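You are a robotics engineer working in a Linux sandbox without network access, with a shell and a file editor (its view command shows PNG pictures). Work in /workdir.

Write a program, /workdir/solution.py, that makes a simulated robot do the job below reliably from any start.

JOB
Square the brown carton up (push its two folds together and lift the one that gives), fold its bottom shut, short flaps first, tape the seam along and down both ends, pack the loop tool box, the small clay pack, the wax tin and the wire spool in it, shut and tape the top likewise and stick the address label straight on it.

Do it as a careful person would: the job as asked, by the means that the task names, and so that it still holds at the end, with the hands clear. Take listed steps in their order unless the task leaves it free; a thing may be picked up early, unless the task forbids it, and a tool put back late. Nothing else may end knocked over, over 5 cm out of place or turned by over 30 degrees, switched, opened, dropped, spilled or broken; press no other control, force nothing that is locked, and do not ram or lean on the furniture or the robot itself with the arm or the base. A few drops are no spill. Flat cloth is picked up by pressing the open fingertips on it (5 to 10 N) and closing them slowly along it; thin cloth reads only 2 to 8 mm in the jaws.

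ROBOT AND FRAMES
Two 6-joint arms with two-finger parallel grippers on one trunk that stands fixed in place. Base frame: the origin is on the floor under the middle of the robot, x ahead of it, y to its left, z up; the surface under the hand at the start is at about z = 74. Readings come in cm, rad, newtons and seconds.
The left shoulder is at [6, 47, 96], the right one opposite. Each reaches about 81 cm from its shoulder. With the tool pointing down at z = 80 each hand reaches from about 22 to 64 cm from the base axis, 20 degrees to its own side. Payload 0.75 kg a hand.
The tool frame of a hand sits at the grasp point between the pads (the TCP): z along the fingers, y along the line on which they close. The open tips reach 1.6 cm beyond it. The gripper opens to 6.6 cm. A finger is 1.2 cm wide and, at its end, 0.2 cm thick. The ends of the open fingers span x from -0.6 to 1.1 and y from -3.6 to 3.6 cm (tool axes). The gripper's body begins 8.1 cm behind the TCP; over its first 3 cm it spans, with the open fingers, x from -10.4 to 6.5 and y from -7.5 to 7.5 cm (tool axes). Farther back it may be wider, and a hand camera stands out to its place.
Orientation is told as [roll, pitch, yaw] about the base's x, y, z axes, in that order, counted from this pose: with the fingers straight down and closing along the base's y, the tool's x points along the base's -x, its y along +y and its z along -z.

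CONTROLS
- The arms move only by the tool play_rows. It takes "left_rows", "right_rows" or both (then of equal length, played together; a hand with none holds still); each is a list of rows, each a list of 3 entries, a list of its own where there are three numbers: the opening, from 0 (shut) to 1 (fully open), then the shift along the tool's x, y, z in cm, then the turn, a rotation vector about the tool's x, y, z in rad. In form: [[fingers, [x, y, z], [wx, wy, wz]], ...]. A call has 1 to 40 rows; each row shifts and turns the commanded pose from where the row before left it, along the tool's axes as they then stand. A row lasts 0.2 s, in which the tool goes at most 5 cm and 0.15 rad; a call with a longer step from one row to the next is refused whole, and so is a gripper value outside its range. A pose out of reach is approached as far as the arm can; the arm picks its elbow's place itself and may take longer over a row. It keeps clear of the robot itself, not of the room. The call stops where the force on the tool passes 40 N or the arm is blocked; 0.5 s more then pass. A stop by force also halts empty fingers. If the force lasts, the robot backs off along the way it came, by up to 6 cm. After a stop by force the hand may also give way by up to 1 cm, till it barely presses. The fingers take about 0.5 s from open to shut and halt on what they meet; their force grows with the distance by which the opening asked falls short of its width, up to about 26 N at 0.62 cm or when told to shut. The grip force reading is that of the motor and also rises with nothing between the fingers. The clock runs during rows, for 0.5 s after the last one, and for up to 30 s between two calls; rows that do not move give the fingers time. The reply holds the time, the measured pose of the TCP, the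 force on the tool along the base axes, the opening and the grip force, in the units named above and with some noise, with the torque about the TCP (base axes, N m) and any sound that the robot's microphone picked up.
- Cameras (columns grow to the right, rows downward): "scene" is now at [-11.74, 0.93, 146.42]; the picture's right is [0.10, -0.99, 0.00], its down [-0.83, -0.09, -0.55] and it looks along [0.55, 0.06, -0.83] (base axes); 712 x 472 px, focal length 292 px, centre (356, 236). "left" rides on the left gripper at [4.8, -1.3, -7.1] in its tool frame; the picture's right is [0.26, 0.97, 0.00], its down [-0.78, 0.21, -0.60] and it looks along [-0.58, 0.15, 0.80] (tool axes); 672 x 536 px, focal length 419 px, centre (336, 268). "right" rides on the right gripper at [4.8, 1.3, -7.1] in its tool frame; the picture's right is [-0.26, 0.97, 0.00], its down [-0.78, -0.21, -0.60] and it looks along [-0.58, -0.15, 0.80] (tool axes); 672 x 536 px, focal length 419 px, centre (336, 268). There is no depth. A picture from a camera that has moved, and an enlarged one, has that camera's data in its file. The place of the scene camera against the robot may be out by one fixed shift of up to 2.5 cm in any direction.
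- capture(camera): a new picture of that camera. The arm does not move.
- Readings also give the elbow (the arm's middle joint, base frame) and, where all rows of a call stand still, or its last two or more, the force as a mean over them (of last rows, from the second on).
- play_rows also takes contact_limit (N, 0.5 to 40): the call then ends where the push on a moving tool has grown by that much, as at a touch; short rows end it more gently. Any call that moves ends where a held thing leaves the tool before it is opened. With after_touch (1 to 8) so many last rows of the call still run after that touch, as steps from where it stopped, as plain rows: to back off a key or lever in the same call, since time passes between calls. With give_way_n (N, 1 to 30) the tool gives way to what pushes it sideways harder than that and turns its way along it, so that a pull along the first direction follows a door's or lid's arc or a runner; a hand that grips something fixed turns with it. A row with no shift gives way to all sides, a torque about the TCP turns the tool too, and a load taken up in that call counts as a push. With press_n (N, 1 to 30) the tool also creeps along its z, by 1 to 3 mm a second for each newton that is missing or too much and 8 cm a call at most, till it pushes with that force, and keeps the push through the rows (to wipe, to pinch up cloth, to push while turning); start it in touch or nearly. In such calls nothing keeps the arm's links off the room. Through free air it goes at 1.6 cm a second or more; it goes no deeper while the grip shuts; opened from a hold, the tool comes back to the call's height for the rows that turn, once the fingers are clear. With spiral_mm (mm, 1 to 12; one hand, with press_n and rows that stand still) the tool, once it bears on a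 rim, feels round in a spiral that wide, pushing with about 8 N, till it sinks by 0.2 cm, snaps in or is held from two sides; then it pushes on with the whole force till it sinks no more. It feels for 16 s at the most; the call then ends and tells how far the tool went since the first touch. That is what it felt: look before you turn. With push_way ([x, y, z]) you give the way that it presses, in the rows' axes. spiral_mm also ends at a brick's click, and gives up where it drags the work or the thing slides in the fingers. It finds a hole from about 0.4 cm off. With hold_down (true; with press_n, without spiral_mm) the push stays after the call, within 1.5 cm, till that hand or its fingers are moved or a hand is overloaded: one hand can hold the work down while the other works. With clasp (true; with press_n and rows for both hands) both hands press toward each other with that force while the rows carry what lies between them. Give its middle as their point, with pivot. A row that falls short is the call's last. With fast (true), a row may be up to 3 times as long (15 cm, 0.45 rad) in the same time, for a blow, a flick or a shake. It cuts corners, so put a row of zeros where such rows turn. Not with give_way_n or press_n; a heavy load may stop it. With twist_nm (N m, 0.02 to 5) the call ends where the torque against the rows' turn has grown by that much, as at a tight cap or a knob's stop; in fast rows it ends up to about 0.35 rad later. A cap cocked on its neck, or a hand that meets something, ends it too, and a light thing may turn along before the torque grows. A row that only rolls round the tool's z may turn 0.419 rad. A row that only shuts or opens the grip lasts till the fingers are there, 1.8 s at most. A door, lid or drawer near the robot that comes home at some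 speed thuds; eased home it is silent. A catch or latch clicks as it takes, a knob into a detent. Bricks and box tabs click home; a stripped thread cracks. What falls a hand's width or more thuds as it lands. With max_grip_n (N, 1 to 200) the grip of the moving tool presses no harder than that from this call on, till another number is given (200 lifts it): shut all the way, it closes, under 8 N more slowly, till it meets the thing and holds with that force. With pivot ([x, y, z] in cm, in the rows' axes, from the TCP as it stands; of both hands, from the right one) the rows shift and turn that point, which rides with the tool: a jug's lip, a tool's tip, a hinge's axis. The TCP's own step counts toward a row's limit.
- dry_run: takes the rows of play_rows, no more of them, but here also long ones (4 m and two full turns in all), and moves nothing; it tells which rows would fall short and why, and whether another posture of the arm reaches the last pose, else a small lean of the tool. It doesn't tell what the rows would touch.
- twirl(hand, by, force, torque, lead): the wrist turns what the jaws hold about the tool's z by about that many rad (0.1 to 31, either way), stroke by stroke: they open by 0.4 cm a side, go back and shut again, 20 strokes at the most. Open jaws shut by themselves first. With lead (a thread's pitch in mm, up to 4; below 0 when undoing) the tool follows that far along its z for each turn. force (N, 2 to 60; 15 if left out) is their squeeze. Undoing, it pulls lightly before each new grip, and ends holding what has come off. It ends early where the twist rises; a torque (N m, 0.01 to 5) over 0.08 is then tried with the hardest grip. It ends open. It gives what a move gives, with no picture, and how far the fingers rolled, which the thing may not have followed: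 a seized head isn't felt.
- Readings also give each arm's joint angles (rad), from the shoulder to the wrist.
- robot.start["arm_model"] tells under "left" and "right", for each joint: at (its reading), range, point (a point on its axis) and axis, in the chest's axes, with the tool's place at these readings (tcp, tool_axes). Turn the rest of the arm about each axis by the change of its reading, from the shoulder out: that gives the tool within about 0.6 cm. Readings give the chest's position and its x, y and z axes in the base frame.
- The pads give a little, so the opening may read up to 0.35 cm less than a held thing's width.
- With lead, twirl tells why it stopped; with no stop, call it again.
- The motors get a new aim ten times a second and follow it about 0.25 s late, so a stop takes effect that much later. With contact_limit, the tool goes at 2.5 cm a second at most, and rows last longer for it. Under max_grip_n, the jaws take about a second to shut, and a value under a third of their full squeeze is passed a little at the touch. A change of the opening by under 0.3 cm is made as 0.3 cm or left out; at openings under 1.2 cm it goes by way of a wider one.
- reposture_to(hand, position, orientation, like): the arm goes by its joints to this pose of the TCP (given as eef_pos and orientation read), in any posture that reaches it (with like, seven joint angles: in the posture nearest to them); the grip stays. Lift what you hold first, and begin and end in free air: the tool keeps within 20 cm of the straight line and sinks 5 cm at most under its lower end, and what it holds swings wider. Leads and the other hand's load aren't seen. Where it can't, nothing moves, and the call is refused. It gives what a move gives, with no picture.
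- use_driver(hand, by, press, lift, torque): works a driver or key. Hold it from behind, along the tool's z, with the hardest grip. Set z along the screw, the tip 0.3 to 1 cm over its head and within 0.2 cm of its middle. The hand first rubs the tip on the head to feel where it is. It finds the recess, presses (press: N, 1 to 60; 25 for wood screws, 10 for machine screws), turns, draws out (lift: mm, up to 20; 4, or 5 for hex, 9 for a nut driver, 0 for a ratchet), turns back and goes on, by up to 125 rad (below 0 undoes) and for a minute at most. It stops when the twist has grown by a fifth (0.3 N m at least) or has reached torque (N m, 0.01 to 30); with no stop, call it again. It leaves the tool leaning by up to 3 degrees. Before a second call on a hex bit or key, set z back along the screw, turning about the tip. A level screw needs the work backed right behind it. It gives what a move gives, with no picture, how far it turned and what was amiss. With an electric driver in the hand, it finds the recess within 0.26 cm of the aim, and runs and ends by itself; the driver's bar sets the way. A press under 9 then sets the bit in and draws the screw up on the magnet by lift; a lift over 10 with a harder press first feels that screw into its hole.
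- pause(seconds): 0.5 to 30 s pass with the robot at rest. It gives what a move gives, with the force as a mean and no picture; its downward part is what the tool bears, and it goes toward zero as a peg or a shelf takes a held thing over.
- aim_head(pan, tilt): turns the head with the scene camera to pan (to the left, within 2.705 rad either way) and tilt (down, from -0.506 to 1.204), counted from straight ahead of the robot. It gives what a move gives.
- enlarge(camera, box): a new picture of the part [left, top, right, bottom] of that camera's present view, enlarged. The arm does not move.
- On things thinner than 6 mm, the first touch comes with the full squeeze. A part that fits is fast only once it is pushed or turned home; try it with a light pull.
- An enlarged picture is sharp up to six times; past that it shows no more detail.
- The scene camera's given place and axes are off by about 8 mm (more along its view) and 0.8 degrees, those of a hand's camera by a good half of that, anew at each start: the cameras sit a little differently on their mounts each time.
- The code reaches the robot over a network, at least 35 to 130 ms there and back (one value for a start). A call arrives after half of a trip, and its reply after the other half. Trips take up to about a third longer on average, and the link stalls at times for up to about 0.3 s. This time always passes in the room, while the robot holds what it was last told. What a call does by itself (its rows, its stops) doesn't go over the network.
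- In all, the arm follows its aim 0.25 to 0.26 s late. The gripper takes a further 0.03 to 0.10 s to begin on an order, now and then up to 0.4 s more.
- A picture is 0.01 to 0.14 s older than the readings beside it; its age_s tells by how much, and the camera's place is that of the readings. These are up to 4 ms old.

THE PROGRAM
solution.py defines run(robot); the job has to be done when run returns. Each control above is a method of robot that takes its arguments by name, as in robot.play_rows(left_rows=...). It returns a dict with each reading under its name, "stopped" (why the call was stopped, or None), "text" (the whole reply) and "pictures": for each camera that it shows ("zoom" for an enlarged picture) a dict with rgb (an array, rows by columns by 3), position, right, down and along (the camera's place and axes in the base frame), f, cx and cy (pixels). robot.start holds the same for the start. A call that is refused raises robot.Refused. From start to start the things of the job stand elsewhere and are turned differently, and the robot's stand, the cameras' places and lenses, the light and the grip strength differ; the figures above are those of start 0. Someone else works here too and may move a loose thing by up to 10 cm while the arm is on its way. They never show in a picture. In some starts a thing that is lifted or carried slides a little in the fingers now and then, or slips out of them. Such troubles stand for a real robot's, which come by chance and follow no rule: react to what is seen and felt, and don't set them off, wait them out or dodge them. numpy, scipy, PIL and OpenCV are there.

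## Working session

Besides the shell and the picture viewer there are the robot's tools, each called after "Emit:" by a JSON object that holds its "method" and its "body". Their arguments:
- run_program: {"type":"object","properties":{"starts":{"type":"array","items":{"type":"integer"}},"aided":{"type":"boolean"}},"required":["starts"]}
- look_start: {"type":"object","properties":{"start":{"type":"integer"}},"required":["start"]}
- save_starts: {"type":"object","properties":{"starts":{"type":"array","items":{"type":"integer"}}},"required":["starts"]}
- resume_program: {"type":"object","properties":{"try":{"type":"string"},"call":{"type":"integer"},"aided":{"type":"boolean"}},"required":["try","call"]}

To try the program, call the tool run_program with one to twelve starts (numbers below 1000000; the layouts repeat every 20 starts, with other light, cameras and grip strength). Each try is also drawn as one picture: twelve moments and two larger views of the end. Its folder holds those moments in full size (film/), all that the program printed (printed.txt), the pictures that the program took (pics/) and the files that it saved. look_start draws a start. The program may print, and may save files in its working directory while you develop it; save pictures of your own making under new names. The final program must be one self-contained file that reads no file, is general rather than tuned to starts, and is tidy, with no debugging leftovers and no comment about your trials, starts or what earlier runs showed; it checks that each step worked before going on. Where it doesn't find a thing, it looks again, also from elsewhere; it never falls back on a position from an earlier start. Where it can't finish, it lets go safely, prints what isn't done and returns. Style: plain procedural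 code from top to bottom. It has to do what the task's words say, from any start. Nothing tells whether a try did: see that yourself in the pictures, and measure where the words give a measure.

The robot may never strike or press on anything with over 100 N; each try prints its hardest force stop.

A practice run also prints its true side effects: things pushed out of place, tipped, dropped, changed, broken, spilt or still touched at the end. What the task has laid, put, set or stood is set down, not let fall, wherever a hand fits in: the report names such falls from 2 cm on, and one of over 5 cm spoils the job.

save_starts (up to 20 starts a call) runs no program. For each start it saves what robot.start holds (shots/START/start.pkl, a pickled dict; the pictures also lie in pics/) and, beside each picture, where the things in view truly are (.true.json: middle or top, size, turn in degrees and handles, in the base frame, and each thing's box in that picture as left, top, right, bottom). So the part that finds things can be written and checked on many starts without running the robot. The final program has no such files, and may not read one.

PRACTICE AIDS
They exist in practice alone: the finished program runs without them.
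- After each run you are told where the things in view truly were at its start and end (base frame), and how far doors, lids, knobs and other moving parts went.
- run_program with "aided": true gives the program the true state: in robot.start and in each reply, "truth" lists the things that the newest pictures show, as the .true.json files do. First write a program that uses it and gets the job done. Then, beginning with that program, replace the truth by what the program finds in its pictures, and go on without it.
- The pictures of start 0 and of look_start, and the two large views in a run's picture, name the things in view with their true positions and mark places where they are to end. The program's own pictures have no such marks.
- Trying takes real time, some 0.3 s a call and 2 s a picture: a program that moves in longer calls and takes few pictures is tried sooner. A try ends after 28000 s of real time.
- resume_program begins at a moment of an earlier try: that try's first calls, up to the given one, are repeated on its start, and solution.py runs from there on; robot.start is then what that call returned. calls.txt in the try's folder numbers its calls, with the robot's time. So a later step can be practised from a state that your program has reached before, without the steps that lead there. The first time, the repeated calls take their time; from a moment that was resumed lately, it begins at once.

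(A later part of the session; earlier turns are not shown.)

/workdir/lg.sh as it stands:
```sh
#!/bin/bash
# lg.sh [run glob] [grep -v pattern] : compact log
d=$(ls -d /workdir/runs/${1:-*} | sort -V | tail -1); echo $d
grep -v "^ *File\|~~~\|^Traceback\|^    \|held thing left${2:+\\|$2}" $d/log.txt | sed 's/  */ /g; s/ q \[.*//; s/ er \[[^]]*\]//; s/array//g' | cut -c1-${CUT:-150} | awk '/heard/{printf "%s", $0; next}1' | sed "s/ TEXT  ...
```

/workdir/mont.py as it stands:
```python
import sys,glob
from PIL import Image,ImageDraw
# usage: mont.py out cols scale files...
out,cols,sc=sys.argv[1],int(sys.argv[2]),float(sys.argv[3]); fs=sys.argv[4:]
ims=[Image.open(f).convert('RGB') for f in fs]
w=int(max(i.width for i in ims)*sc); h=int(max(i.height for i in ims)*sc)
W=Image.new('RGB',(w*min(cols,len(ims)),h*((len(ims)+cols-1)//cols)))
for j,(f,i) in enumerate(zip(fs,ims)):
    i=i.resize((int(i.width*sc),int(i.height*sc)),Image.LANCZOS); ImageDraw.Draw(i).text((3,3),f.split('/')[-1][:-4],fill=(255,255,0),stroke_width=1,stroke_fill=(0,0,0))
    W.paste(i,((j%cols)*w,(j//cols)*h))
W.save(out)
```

```bash
cd /workdir; ./lg.sh 111_start27 | sed 's/\[[0-9]*\] rip//g'; ls runs/111_start27/o; sed -n 260,520p dev/vision.py
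```

```text
/workdir/runs/111_start27
[427] carton [ 33.6 -10.1 11. 2.2 1. -0.5 0. -2. ] 0.64 0.99 rt0
width 0.24
width 0.28
[448] carton [ 33.6 -7.6 11.7 2.4 -26. -26.5 -1. -2. ] 0.62 0.99 rt-1
== done 9 spread its long flaps tries 1 call 448 t 935.5
[451] carton [ 33.6 -7.6 11.5 2.4 -26. -27. -1. -2. ] 0.62 0.99 rt-1
[452] loop tool box 0.97 [41.9 20.5 80. ] ('err', ([ 0.4, -0.2]), -1)
[452] grasp loop tool box [ 41.9 20.5 260. ] 1.4 [16 0 0]
[456] loop tool box 0.85 [42.2 20.5 80.8] ('err', ([ 0.7, -0.2]), 0)
[461] loop tool box there 0.77 [42.2 20.5 80.8] ('err', ([ 0.7, -0.2]), 0)
width 3.67
[471] down l tip [36.6 -7.7 76.9] e [-0.1 -0.3 0.7] F [-0. -1. 2.] w 3.67
packed loop tool box [36.1, -7.2, 75.9]
== done 10 pack the loop tool box tries 1 call 476 t 981.4
[479] carton [ 33.6 -7.6 11.5 2.4 -26. -27. -1. -2. ] 0.61 0.85 rt-1
[480] clay pack 0.84 [50.5 35.6 8.5] ('err', ([ 0.4, -0.3]), 0)
[480] grasp clay pack [50.5 35.6 8.5] 1.8 [16 0 0]
[484] clay pack 0.77 [50.8 35.6 7.4] ('err', ([ 0.6, -0.3]), -1)
[490] clay pack there 0.63 [50.8 35.6 7.4] ('err', ([ 0.6, -0.3]), -1)
width 4.48
[498] down l tip [30.7 -8.5 76.3] e [-0.1 0. -0.1] F [ 2. -2. 0.] w 4.48
packed clay pack [30.3, -8.0, 76.3]
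== done 11 pack the clay pack tries 1 call 503 t 1029.0
[506] carton [ 33.8 -7.6 11.5 2.4 -24.5 -26. -0.5 -2. ] 0.62 0.80 rt-1
[507] wire spool 0.94 [ 30.4 25.1 -80. ] ('err', ([ 0.4, -0.1]), 10)
[507] grasp wire spool [30.4 25.1 20. ] 1.9 [16 0 0]
[511] wire spool 0.83 [ 29.6 24.6 -80. ] ('err', ([-0.4, -0.6]), 10)
[518] wire spool there 0.52 [ 29.6 24.6 -80. ] ('err', ([-0.4, -0.6]), 10)
width 4.17
[527] down l tip [37. -7.2 79. ] e [0.2 0.1 0.2] F [ 1. -2. 2.] w 4.17
packed wire spool [36.2, -5.4, 78.8]
== done 12 pack the wire spool tries 1 call 532 t 1080.1
[535] carton [ 33.8 -7.6 11.7 2.4 -25. -26. -0.5 -2. ] 0.61 0.78 rt-1
[536] wax tin 0.76 [ 37.9 31.5 -80. ] ('err', ([ 0.6, -0.1]), 34)
[536] grasp wax tin [ 37.9 31.5 260. ] 1.9 [16 0 0]
[540] wax tin 0.76 [ 38. 31.5 -80. ] ('err', ([ 0.7, -0.1]), 34)
[545] wax tin there 0.54 [ 38. 31.5 -80. ] ('err', ([ 0.7, -0.1]), 34)
width 4.9
[555] down l tip [30.8 -8.1 79.5] e [-0. 0.4 -0.1] F [-2. 3. 1.] w 4.9
packed wax tin [30.3, -7.6, 79.2]
== done 13 pack the wax tin tries 1 call 560 t 1128.7
[563] carton [ 33.7 -7.6 11.7 2.4 -26. -26.5 -1. -2. ] 0.59 0.80 rt-1
width 0.24
[575] nip 6 r tip [ 31.1 -18.1 80.4] e [0.3 0.2 0.3] F [2. 0. 8.] w 4.2
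[580] carton [ 33.5 -7.7 10.9 2.4 -26. -26.5 -1. 150. ] 0.57 0.74 rt145 rb90 bt-25 bb90 fb90 ft-25 lb90
[588] nip 6 l tip [28.7 1. 81.2] e [ 0.2 -0.5 1.1] F [ 3. -8. 1.] w 4.3
[595] carton [ 33.4 -7.4 9.8 2.4 -27.5 -26. 94.5 82. ] 0.64 0.85 
== done 14 fold the top's short flaps tries 1 call 595 t 1221.0
[598] carton [ 33.4 -7.4 9.8 2.4 -27. -26.5 94.5 82. ] 0.63 0.85 
width 0.24
width 0.24
[619] carton [ 33.2 -10.4 10.8 2.2 23. 20.5 94.5 82. ] 0.63 0.91 
[635] carton [ 33.2 -10.4 11.2 2.2 47. 51. 94.5 82. ] 0.67 0.94 
== done 15 fold the top's long flaps tries 1 call 635 t 1321.7
[638] carton [ 33.2 -10.4 11.2 2.2 47. 51. 94.5 82. ] 0.67 0.94 
[646] carton [ 33.2 -10.6 11.2 1.1 90. 90. 90. 90. ] 0.55 0.91 lt97 lw88 ft90 bt90 lb90 fb90 bb90 rt90 rb90
[649] gun 0.67 [ 37.6 -46. 2.5] None
[652] gun 0.65 [ 37.8 -46. 3.2] None
[663] tape [ -1.6 -4.5 -32. ] r [-1.7 0.2 -4.4] F [-1. -4. -4.] L [ 2. -5. 14.] w 2.17 25.2
 , snap, rip, rip[665] tape wall r [ 1.9 -0.4 6.2] F [ -0. -0. -10.] L [ 2. -5. 14.] w 2.24 24.6
 [668] tape down r [2.6 0.2 2.6] F [ 1. 1. 16.] L [ 4. -6. 14.] w 2.17 24.9
   [672] tape [9. 1.2 7. ] r [ 9. -0. 2.3] F [ 0. -6. 12.] L [-0. -2. 14.] w 2.17 25.1
      [688] tape [22.2 1.2 7. ] r [22.2 0.1 1.6] F [ 0. -6. 5.] L [-1. 1. 13.] w 2.17 24.9
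[693] tape [24.4 -2. 56. ] r [24.6 -0.1 -1.8] F [ -1. -10. -2.] L [-0. 0. 14.] w 2.17 24.6
 , snap, rip[696] tape wall r [24.1 0.3 -6.5] F [-2. -3. -1.] L [ 5. -3. 18.] w 2.62 24.9
 [700] snap[714] carton [ 33.2 -10.4 11. 2.1 90. 90. 90. 90. ] 0.58 1.00 
[715] note tint [3.7 3.8 3.6 3.6 3.7 3.7 3.7 3.7 3.9]
[718] note tint [2.6 2.9 2.7]
[722] note tint [3.3 3.3 3.2]
== done 16 tape the top tries 1 call 723 t 1482.9
[726] carton [ 33.2 -10.4 10.8 2.1 90. 90. 90. 90. ] 0.58 1.00 
[729] label 0.84 [54.1 18.3 35.1] ('err', ([ 0.5, -0.3]), -1)
[729] note skews [-0.3 1.9 2.7 2.6]
[733] label 0.69 [54.5 17.8 40. ] ('err', ([ 0.9, -0.8]), 4)
[739] at l tip [51. 14.8 81.5] e [0.1 0. 0. ] F [-2. 3. 3.] w 2.31
[742] off l tip [52.3 16.2 92.8] e [ 0.1 0.3 -0.3] F [ 1. -3. -3.] w 0.03
[742] film ([54.4, 19.7, 90.7], -53.0)
[747] film ([30.2, -10.2, 87.9], -173.0)
[749] film ([30.2, -9.9, 84.9], -173.0)
[755] pinned l tip [29.3 -5.8 85.5] e [ 0.2 -0.1 0.2] F [-0. 0. -2.] w 0.03
[755] pinned r tip [ 30.5 -13.7 84.3] e [-0.2 0.2 -0. ] F [2. 1. 7.] w 0.8
[759] film ([30.2, -9.8, 84.2], -173.0)
[775] carton [ 33.2 -10.3 10.8 2.1 90. 90. 90. 90. ] 0.57 0.60 
== done 17 stick the label on tries 1 call 775 t 1596.2
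0427_carton.jpg
0448_carton.jpg
0451_carton.jpg
0456_looptoolbox.jpg
0461_looptoolboxthere.jpg
0476_packed.jpg
0479_carton.jpg
0484_claypack.jpg
0490_claypackthere.jpg
0503_packed.jpg
0506_carton.jpg
0511_wirespool.jpg
0518_wirespoolthere.jpg
0532_packed.jpg
0535_carton.jpg
0540_waxtin.jpg
0545_waxtinthere.jpg
0560_packed.jpg
0563_carton.jpg
0580_carton.jpg
0595_carton.jpg
0598_carton.jpg
0619_carton.jpg
0635_carton.jpg
0638_carton.jpg
0646_carton.jpg
0649_gun.jpg
0652_gun.jpg
0664_t.jpg
0666_t.jpg
0669_t.jpg
0673_t.jpg
0689_t.jpg
0694_t.jpg
0697_t.jpg
0714_carton.jpg
0718_pic.jpg
0722_pic.jpg
0726_carton.jpg
0733_label.jpg
0743_film.jpg
0748_film.jpg
0750_film.jpg
0760_film.jpg
0775_carton.jpg
    def distances(y):
        errors, place = unpack(y)
        points = flat_model(place)[0]
        return [((project(shot, points, camera_pose(camera, shot, **errors[camera])) - seen[0]) * seen[1]).sum(1)[seen[2]]
                if seen else np.zeros(0) for (camera, shot), seen in zip(views, sightings)]

    def misfit(y, scale):
        d = np.concatenate(distances(y))
        return np.r_[y, np.sign(d) * scale * np.sqrt(np.log1p((d / scale) ** 2)) / 5]

    sightings, y = [flat_sighting(shot, rough) for _, shot in views], np.zeros(33)
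    for scale in (40, 8, 3):
        y = least_squares(misfit, y, args=(scale,), ftol=1e-4).x
    for reach in (8, 4):
        errors, place = unpack(y)
        sightings = [find_edges(shot, redness(shot), *flat_model(place), reach, camera_pose(camera, shot, **errors[camera]))
                     for camera, shot in views]
        y = least_squares(misfit, y, args=(reach / 3,), ftol=1e-4).x
    matched = [camera for (camera, _), d in zip(views, distances(y)) if (np.abs(d) < 2.5).sum() > 50]
    return (*unpack(y), 'scene' in matched and min(matched.count(hand) for hand in HANDS) >= 5)


def calibrate(robot):
    """Finds the errors of both arms and all three cameras from views of the flat carton; gives its place."""
    S['scene'] = dict(mount=np.zeros(6))
    park(robot, *HANDS)
    note(robot.aim_head(pan=-0.05 + 0.12 * S['attempt'] * (-1) ** S['attempt'], tilt=0.85))
    S['overview'] = take(robot, 'scene')
    rough = spot_flat(S['overview'])
    if rough is None:
        raise Mishap('the flat carton was not found')
    rough = find_flat(robot, rough)
    views = gather_views(robot, rough)
    if np.abs(find_flat(robot, rough) - rough).max() > 0.7:
        raise Mishap('the flat carton has been moved')
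    errors, place, good = fit_errors(views, rough)
    if not good:
        raise Mishap('the views of the flat carton do not agree')
    for camera in errors:
        S[camera].update(errors[camera])
    S['overview']['pose'] = camera_pose('scene', S['overview'])
    park(robot, *HANDS)
    return place


# ---------------------------------------------------------------- the things on the table
# A size is (length, width, rounding, height); a thing is its place (x, y, yaw) followed by its size.

ITEMS = {'loop tool box': ((13, 3.8, 0, 2.4), 'green'), 'clay pack': ((9, 4.5, 0, 3.2), 'cream'),
         'wire spool': ((4.8, 4.8, 2.4, 3.4), 'blue'), 'wax tin': ((5.1, 5.1, 2.55, 2.6), 'red')}
TUB, FEEDER, LABEL = (11.8, 11.8, 5.9, 11.1), (12, 12, 0, 7.5), (11.4, 7.6, 0, 7.5)
GUN = {'roll': ((7.9, 2.6), (10.5, 10.5, 5.25, 5.3), 0.5), 'handle': ((-4.65, -0.1), (12.5, 2, 0, 4.4), 1.4)}
CORNERS = np.array([(a, b) for a in (-1, 1) for b in (-1, 1)])


def beyond(place, ahead, aside=0):
    return vec(*place[:3]) + rz(place[2]) @ vec(ahead, aside, 0)


def beside(points, thing):
    """How far points lie outside a thing's footprint."""
    x, y, yaw, length, wide, rounding = thing[:6]
    local = np.abs((points[..., :2] - vec(x, y)) @ rz(yaw)[:2, :2]) - vec(length, wide) / 2 + rounding
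    return np.linalg.norm(np.maximum(local, 0), axis=-1) + np.minimum(local.max(-1), 0) - rounding


def clearance(points, names):
    return min(np.maximum(beside(points, S['things'][name]), points[:, 2] - TABLE - S['things'][name][6]).min() for name in names)


def others(*names):
    return [name for name in S['things'] if name not in names]


def solid(thing, foot=0):
    """The corners of a block, or of a can if it has a rounding."""
    x, y, yaw, length, wide, rounding, high = thing
    rim = np.array(cos_sin(np.arange(0, 360, 15))).T * rounding if rounding else CORNERS * vec(length, wide) / 2
    return np.vstack([np.c_[rim, np.full(len(rim), z)] for z in (foot, high)]) @ rz(yaw).T + vec(x, y, TABLE)


def spot(shot, image, size, z, centre, radius, hollow=99):
    """How well a footprint at height z fills a colour that ends round it, and the place where it does so best."""
    reach = int(np.hypot(*size[:2])) + 7
    view, grid = plan_view(shot, image, z, centre, radius + reach / 2)
    patch, found = np.stack(np.meshgrid(*[np.arange(-reach, reach + 1) / 2] * 2, indexing='ij'), -1), []
    for yaw in range(-80, 100, 180 if size[2] else 10):
        out = beside(patch, (0, 0, yaw, *size))
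        inside, ring = (out < 0) & (out > -hollow), (out > 0.7) & (out < 3)
        match = cv2.filter2D(np.nan_to_num(view, nan=-0.3), -1, (inside / inside.sum() - ring / ring.sum()) / 2)
        match = match[reach:-reach, reach:-reach]
        k = np.unravel_index(match.argmax(), match.shape)
        found.append((match[k], vec(*grid[reach:, reach:][k][:2], yaw)))
    return max(found, key=first)


def fit_solids(shot, image, solids, guess, turns=True):
    return climb(lambda x: covered(shot, image, solids(x))[0], guess, vec(1, 1, 6 * turns), 4)[0]


def item_colour(shot, name):
    """An item's colour, made neutral where taller things may hide it."""
    hidden = [solid(np.add(S['things'][other], (0, 0, 0, 1, 1, 0.5 * (other == 'tub'), 0.3)), 7 * (other == 'label'))
              for other in ('tub', 'label') if other in S['things']]
    hidden += [solid(S['things']['carton'])] if S['stance'] == 'lying' else list(carton_corners(S['carton'], S['stance']))
    return paint(shot, colours(shot)[ITEMS[name][1]].copy(), hidden, -0.1)


def find_item(shot, name, centre, radius):
    size, image = ITEMS[name][0], item_colour(shot, name)
    match, place = spot(shot, image, size, TABLE + 0.7 * size[3], centre, radius)
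    if match > 0.55:
        S['things'][name] = (*fit_solids(shot, image, lambda x: [solid((*x, *size))], place, not size[2]), *size)
    DEBUG(None, 'item', name, match, shot)
    return match > 0.55


def find_label(shot, centre, radius):
    white = colours(shot)['white']
    match, place = spot(shot, white, LABEL, TABLE + LABEL[3], centre, radius)
    if match > 0.55:
        place = fit_solids(shot, white, lambda x: [solid((*x, *LABEL), LABEL[3])], place)
        S['things'].update(label=(*place, *LABEL), feeder=(*beyond(place, 2), *FEEDER))
    DEBUG(None, 'item', 'label', match, shot)
    return match > 0.55


def find_gun(shot, centre, radius):
    """Finds the tape gun; its place is that of the grip on its handle."""
    def parts(place):
        return [solid((*beyond(place, *offset), *size), foot) for offset, size, foot in GUN.values()]

    orange = colours(shot)['orange']
    match, roll = spot(shot, orange, GUN['roll'][1], TABLE + 4, centre, radius)
    places = [beyond((*roll[:2], yaw), *np.negative(GUN['roll'][0])) for yaw in range(-90, 91, 4)]
    place = fit_solids(shot, orange, parts, max(places, key=lambda x: covered(shot, orange, parts(x))[0]))
    found = match > 0.55 and covered(shot, orange, parts(place)[1:])[1] > 0.2
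    if found:
        S['gun'] = place
        S['things'].update({name: (*beyond(place, *offset), *size) for name, (offset, size, _) in GUN.items()})
    DEBUG(None, 'item', 'gun', match, shot)
    return found


def find_tub(shot, centre, radius):
    match, place = spot(shot, colours(shot)['yellow'], TUB, TABLE + TUB[3], centre, radius, hollow=1)
    if match > 0.25:
        S['things']['tub'] = (*place, *TUB)
    return match > 0.25


def table_edge(shot):
    """The x of the table's front edge: its brown rim, or the robot's own deck where that hides it."""
    view, grid = plan_view(shot, colours(shot)['brown'], TABLE, (28, 15), 30)
    brown = np.nanpercentile(view[44:76], 35, axis=1)
    return grid[44 + brown.argmax(), 0, 0] + 1 if brown.max() > 0 else 22


# ---------------------------------------------------------------- the opened carton
# Its state is its place, its skew and the angles of the four upper flaps, counted inward from upright.

HALF_LENGTH, HALF_WIDTH = 11.15, 7.65
X, Y, YAW, SKEW, NEAR, FAR, LEFT_END, RIGHT_END = range(8)
RIM = np.array([(1, t, 1, 0) for t in np.linspace(-0.9, 0.9, 7)] + [(t, 1, 0, 1) for t in np.linspace(-0.94, 0.94, 18)])
RIM = np.vstack([RIM, -RIM])


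def carton_panels(state, stance):
    """Middle and half sides of each wall and flap. The carton is 'lying', 'on flaps' or 'on bottom'."""
    c, s = cos_sin(state[SKEW])
    along, across, panels = vec(0, 1, 0), vec(c, s, 0), []
    sides = ((-HALF_WIDTH * across, along, NEAR), (HALF_WIDTH * across, -along, FAR),
             (HALF_LENGTH * along, across, LEFT_END), (-HALF_LENGTH * along, -across, RIGHT_END))
    for middle, way, flap in sides:
        half, high = (HALF_LENGTH, WALL / 2) if flap in (NEAR, FAR) else (HALF_WIDTH, SHORT_WALL / 2)
        panels.append((middle, half * way, high * UP))
        for k, angle in ((1, state[flap]), (-1, 90 * (stance == 'on bottom'))):
            c, s = cos_sin(angle)
            reach = FLAP / 2 * (k * c * UP + s * vec(way[1], -way[0], 0))
            panels.append((middle + k * high * UP + reach, (half - 0.35) * way, reach))
    height = {'lying': HALF_WIDTH * across[0] + 0.2, 'on flaps': WALL / 2 + FLAP, 'on bottom': WALL / 2 + 0.2}[stance]
    panels = np.array(panels) @ (rz(state[YAW]) @ ry(-90 * (stance == 'lying'))).T
    panels[:, 0] += vec(state[X], state[Y], TABLE + height)
    return panels


def carton_corners(state, stance):
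    panels = carton_panels(state, stance)
    return panels[:, :1] + CORNERS @ panels[:, 1:]


def carton_edges(shot, panels):
    """Image points and outward normals of the panels' outlines, where no other panel hides them."""
    eye, middle, sides = shot['pose'][0], panels[:, 0], panels[:, 1:]
    units = sides / np.linalg.norm(sides, axis=2, keepdims=True)
    normal = np.cross(units[:, 0], units[:, 1])
    points, out, along = middle[:, None] + RIM[:, :2] @ sides, RIM[:, 2:] @ units, RIM[:, :1:-1] @ units
    sideways = np.cross(along, points - eye)
    sideways *= np.sign((sideways * out).sum(2, keepdims=True))
    points = points + BOARD / 2 * normal[:, None] * np.sign((sideways * normal[:, None]).sum(2, keepdims=True))
    rays = points.reshape(-1, 3) - eye
    t = ((middle - eye) * normal).sum(1) / (rays @ normal.T + 1e-9)
    hits = eye + t[..., None] * rays[:, None] - middle
    inside = (np.abs(np.einsum('npk,pak->npa', hits, units)) < np.linalg.norm(sides, axis=2) + 0.1).all(2)
    own = np.repeat(np.eye(len(panels), dtype=bool), len(RIM), axis=0)
    seen = ~(inside & (t < 0.997) & ~own).any(1)
    uv = project(shot, eye + rays[seen])
    tangent = project(shot, eye + rays[seen] + 0.1 * along.reshape(-1, 3)[seen]) - uv
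    return uv, tangent[:, ::-1] * vec(-1, 1) / np.linalg.norm(tangent, axis=1, keepdims=True)


def fit_carton(shot, guess, stance, free):
    """The state that best fits the carton's outline and edges, the share of those edges that show, and how brown it is."""
    brown, shades = colours(shot)['brown'], colours(shot)['shades']
    near_card = cv2.dilate((brown > 0.5).astype(np.float32), np.ones((7, 7)))[..., None]
    pixel = np.linalg.norm(vec(guess[X], guess[Y], 85) - shot['pose'][0]) / shot['f']

    def slopes(blur):
        return (np.dstack(np.gradient(cv2.GaussianBlur(shades, (0, 0), blur), axis=(1, 0))) * 2.5 * blur * near_card).astype(np.float32)

    def outline(state):
        return covered(shot, brown, carton_corners(state, stance))

    def edges(state, slope):
        uv, normal = carton_edges(shot, carton_panels(state, stance))
        g = cv2.remap(slope, (uv - 0.5).astype(np.float32)[None], None, cv2.INTER_LINEAR)[0].reshape(-1, 2, 2)
        step = np.linalg.norm((g * normal[..., None]).sum(1), axis=1)
        return step / (step + 0.15)

    def score(state, slope):
        return (edges(state, slope) - 0.25).sum() + 1.5 * pixel ** 2 * outline(state)[0]

    index, rough, fine = np.arange(8), slopes(3), slopes(1.5)
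    steps = vec(1, 1, 3, 3, 8, 8, 8, 8) * np.isin(index, free)
    state = climb(lambda x: outline(x)[0], guess, 3 * steps * (index < (4 if stance == 'lying' else 3)), 2)[0]
    for _ in range(2):
        for flap in index[NEAR:][steps[NEAR:] > 0]:
            options = [np.where(index == flap, angle, state) for angle in range(-48, 103, 5)]
            state = max(options, key=lambda x: score(x, rough) - 0.1 * abs(x[flap] - guess[flap]))
        state = climb(lambda x: score(x, rough), state, steps / 2, 1)[0]
    state = climb(lambda x: score(x, fine), state, steps / 4, 2)[0]
    return state, edges(state, fine).mean(), outline(state)[1]


def shows_tape(shot, points, across):
    """Whether the card is clearly more orange at each of some points than to both sides of it."""
    def tint(offsets):
        u, v = np.moveaxis(project(shot, points[:, None] + np.outer(offsets, across)) - 0.5, 2, 0)
        red, blue = (map_coordinates(shot['rgb'][..., k].astype(float), [v, u], order=1) for k in (0, 2))
        return np.median((red - blue) / (red + blue + 10), axis=1)

    DEBUG(None, 'note', 'tint', 10 * (tint(np.linspace(-1.2, 1.2, 9)) - tint((-6, -5, -4, 4, 5, 6))))
    return (tint(np.linspace(-1.2, 1.2, 9)) - tint((-6, -5, -4, 4, 5, 6)) > 0.12).all()


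def DEBUG(robot, *a, **k): pass
```

View /workdir/runs/111_start27/film.png

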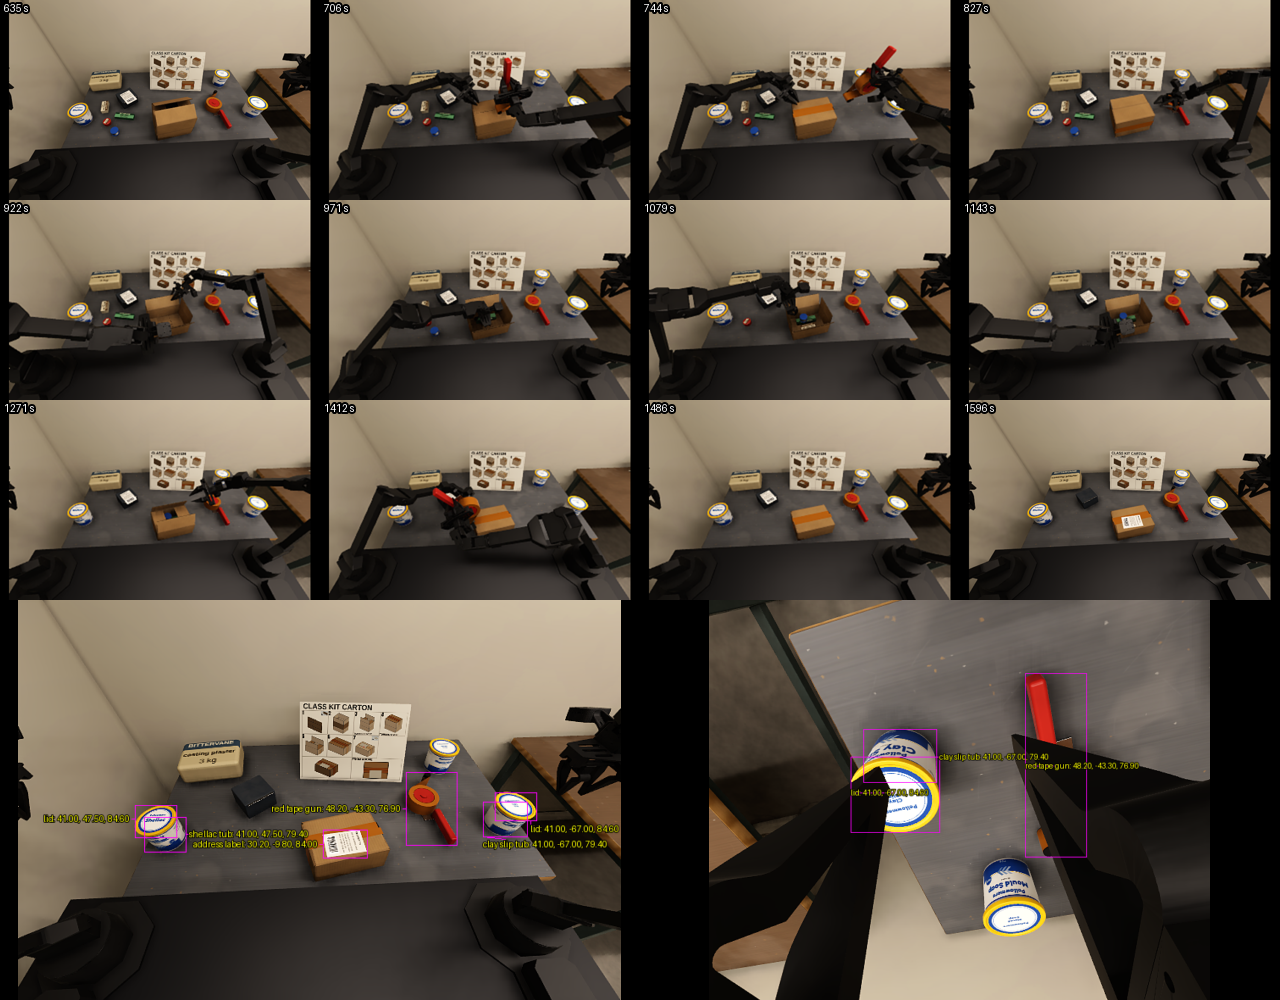

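```bash
cd /workdir && grep -n "snap\|true gun\| tape " runs/111_start27/log.txt | sed 's/  */ /g; s/array//g' | cut -c1-230; grep -c snap runs/108_start*/log.txt runs/110_start27/log.txt; grep -h "snap" runs/108_start*/log.txt runs/110_start27/log.txt | sed 's/ *\[[0-9]*\] TEXT//' | sort | uniq -c; cd runs/111_start27/o; python3 /workdir/mont.py /workdir/v/a.png 3 0.8 0666_t.jpg 0697_t.jpg 0714_carton.jpg 0718_pic.jpg 0722_pic.jpg 0652_gun.jpg
```

```text
60:[663] tape [ -1.6 -4.5 -32. ] r [-1.7 0.2 -4.4] F [-1. -4. -4.] L [ 2. -5. 14.] w 2.17 25.2
61: [665] TEXT ['heard: rip, snap, rip, rip']
62:[665] tape wall r [ 1.9 -0.4 6.2] F [ -0. -0. -10.] L [ 2. -5. 14.] w 2.24 24.6
64:[668] tape down r [2.6 0.2 2.6] F [ 1. 1. 16.] L [ 4. -6. 14.] w 2.17 24.9
68:[672] tape [9. 1.2 7. ] r [ 9. -0. 2.3] F [ 0. -6. 12.] L [-0. -2. 14.] w 2.17 25.1
75:[688] tape [22.2 1.2 7. ] r [22.2 0.1 1.6] F [ 0. -6. 5.] L [-1. 1. 13.] w 2.17 24.9
76:[693] tape [24.4 -2. 56. ] r [24.6 -0.1 -1.8] F [ -1. -10. -2.] L [-0. 0. 14.] w 2.17 24.6
77: [696] TEXT ['heard: rip, snap, rip']
78:[696] tape wall r [24.1 0.3 -6.5] F [-2. -3. -1.] L [ 5. -3. 18.] w 2.62 24.9
79: [700] TEXT ['heard: snap']
84:== done 16 tape the top tries 1 call 723 t 1482.9
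runs/108_start20/log.txt:1
runs/108_start21/log.txt:3
runs/108_start22/log.txt:1
runs/108_start23/log.txt:1
runs/108_start24/log.txt:0
runs/108_start25/log.txt:1
runs/108_start26/log.txt:1
runs/108_start27/log.txt:3
runs/108_start28/log.txt:1
runs/108_start29/log.txt:0
runs/110_start27/log.txt:1
      1  ['heard: rip, snap']
     12  ['heard: snap']
```

View /workdir/v/a.png

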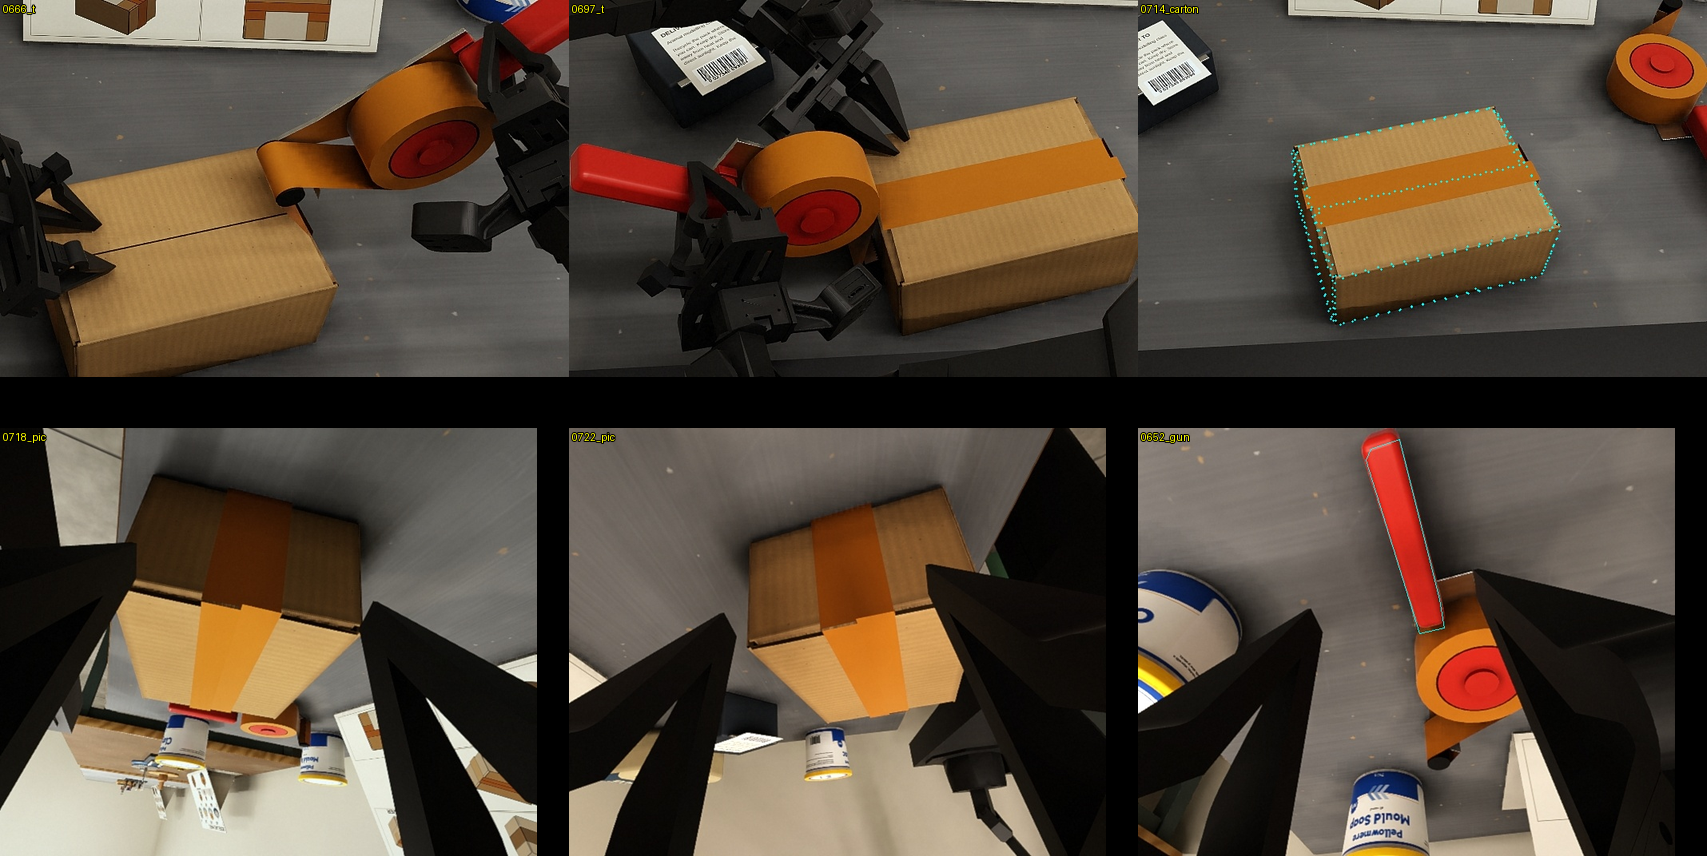

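```bash
cd /workdir && ls runs/110_start27/o | grep pic; python3 - <<'E'
import cv2,numpy as np
a=cv2.imread('runs/110_start27/o/0378_pic.jpg'); b=cv2.imread('runs/110_start27/o/0382_pic.jpg')
c=cv2.imread('runs/111_start27/s/0718_pic.png'); d=cv2.imread('runs/111_start27/s/0722_pic.png')
g=lambda im:(255*(im/255)**0.6).astype(np.uint8)
top=np.hstack([g(x[20:330,100:560]) for x in (a,b,c,d)])
cv2.imwrite('v/a.png',top)
E
ls v | head -80; ls runs | head -20
```

```text
0378_pic.jpg
0382_pic.jpg
a.png
b.png
m0.png
m1.png
sets.pkl
090_start6
091_start6
092_start6
093_start10
094_start10
095_start10
096_start10
096_start17
096_start3
096_start6
097_start10
097_start3
097_start6
098_start6
099_start6
100_start6
101_start6
102_start0
102_start10
102_start3
```

View /workdir/v/a.png

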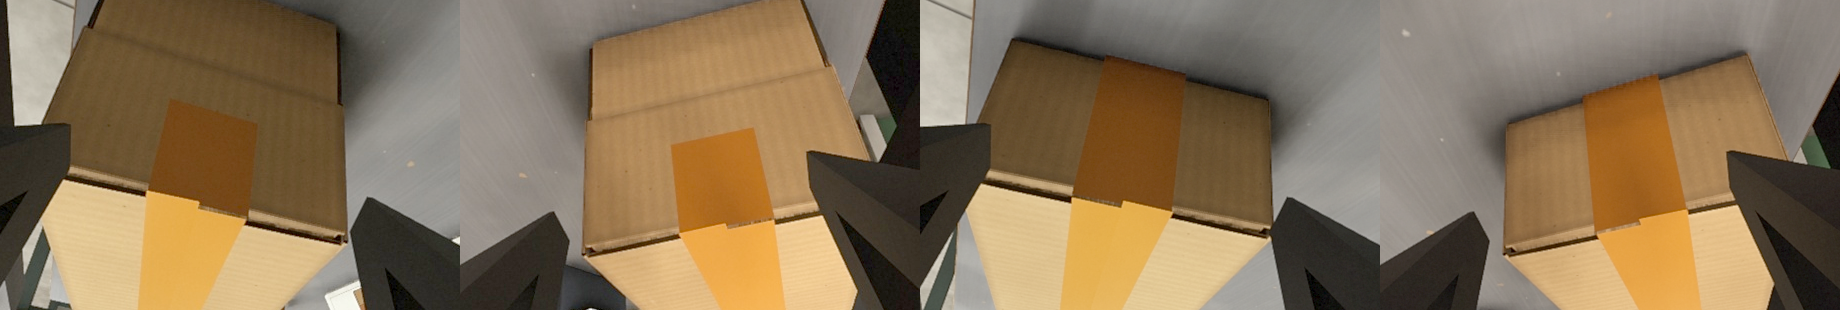

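```bash
cd /workdir/runs/111_start27/o; python3 /workdir/mont.py /workdir/v/a.png 4 0.62 0733_label.jpg 0743_film.jpg 0748_film.jpg 0750_film.jpg 0760_film.jpg 0775_carton.jpg 0560_packed.jpg 0563_carton.jpg
```

```text
(no output)
```

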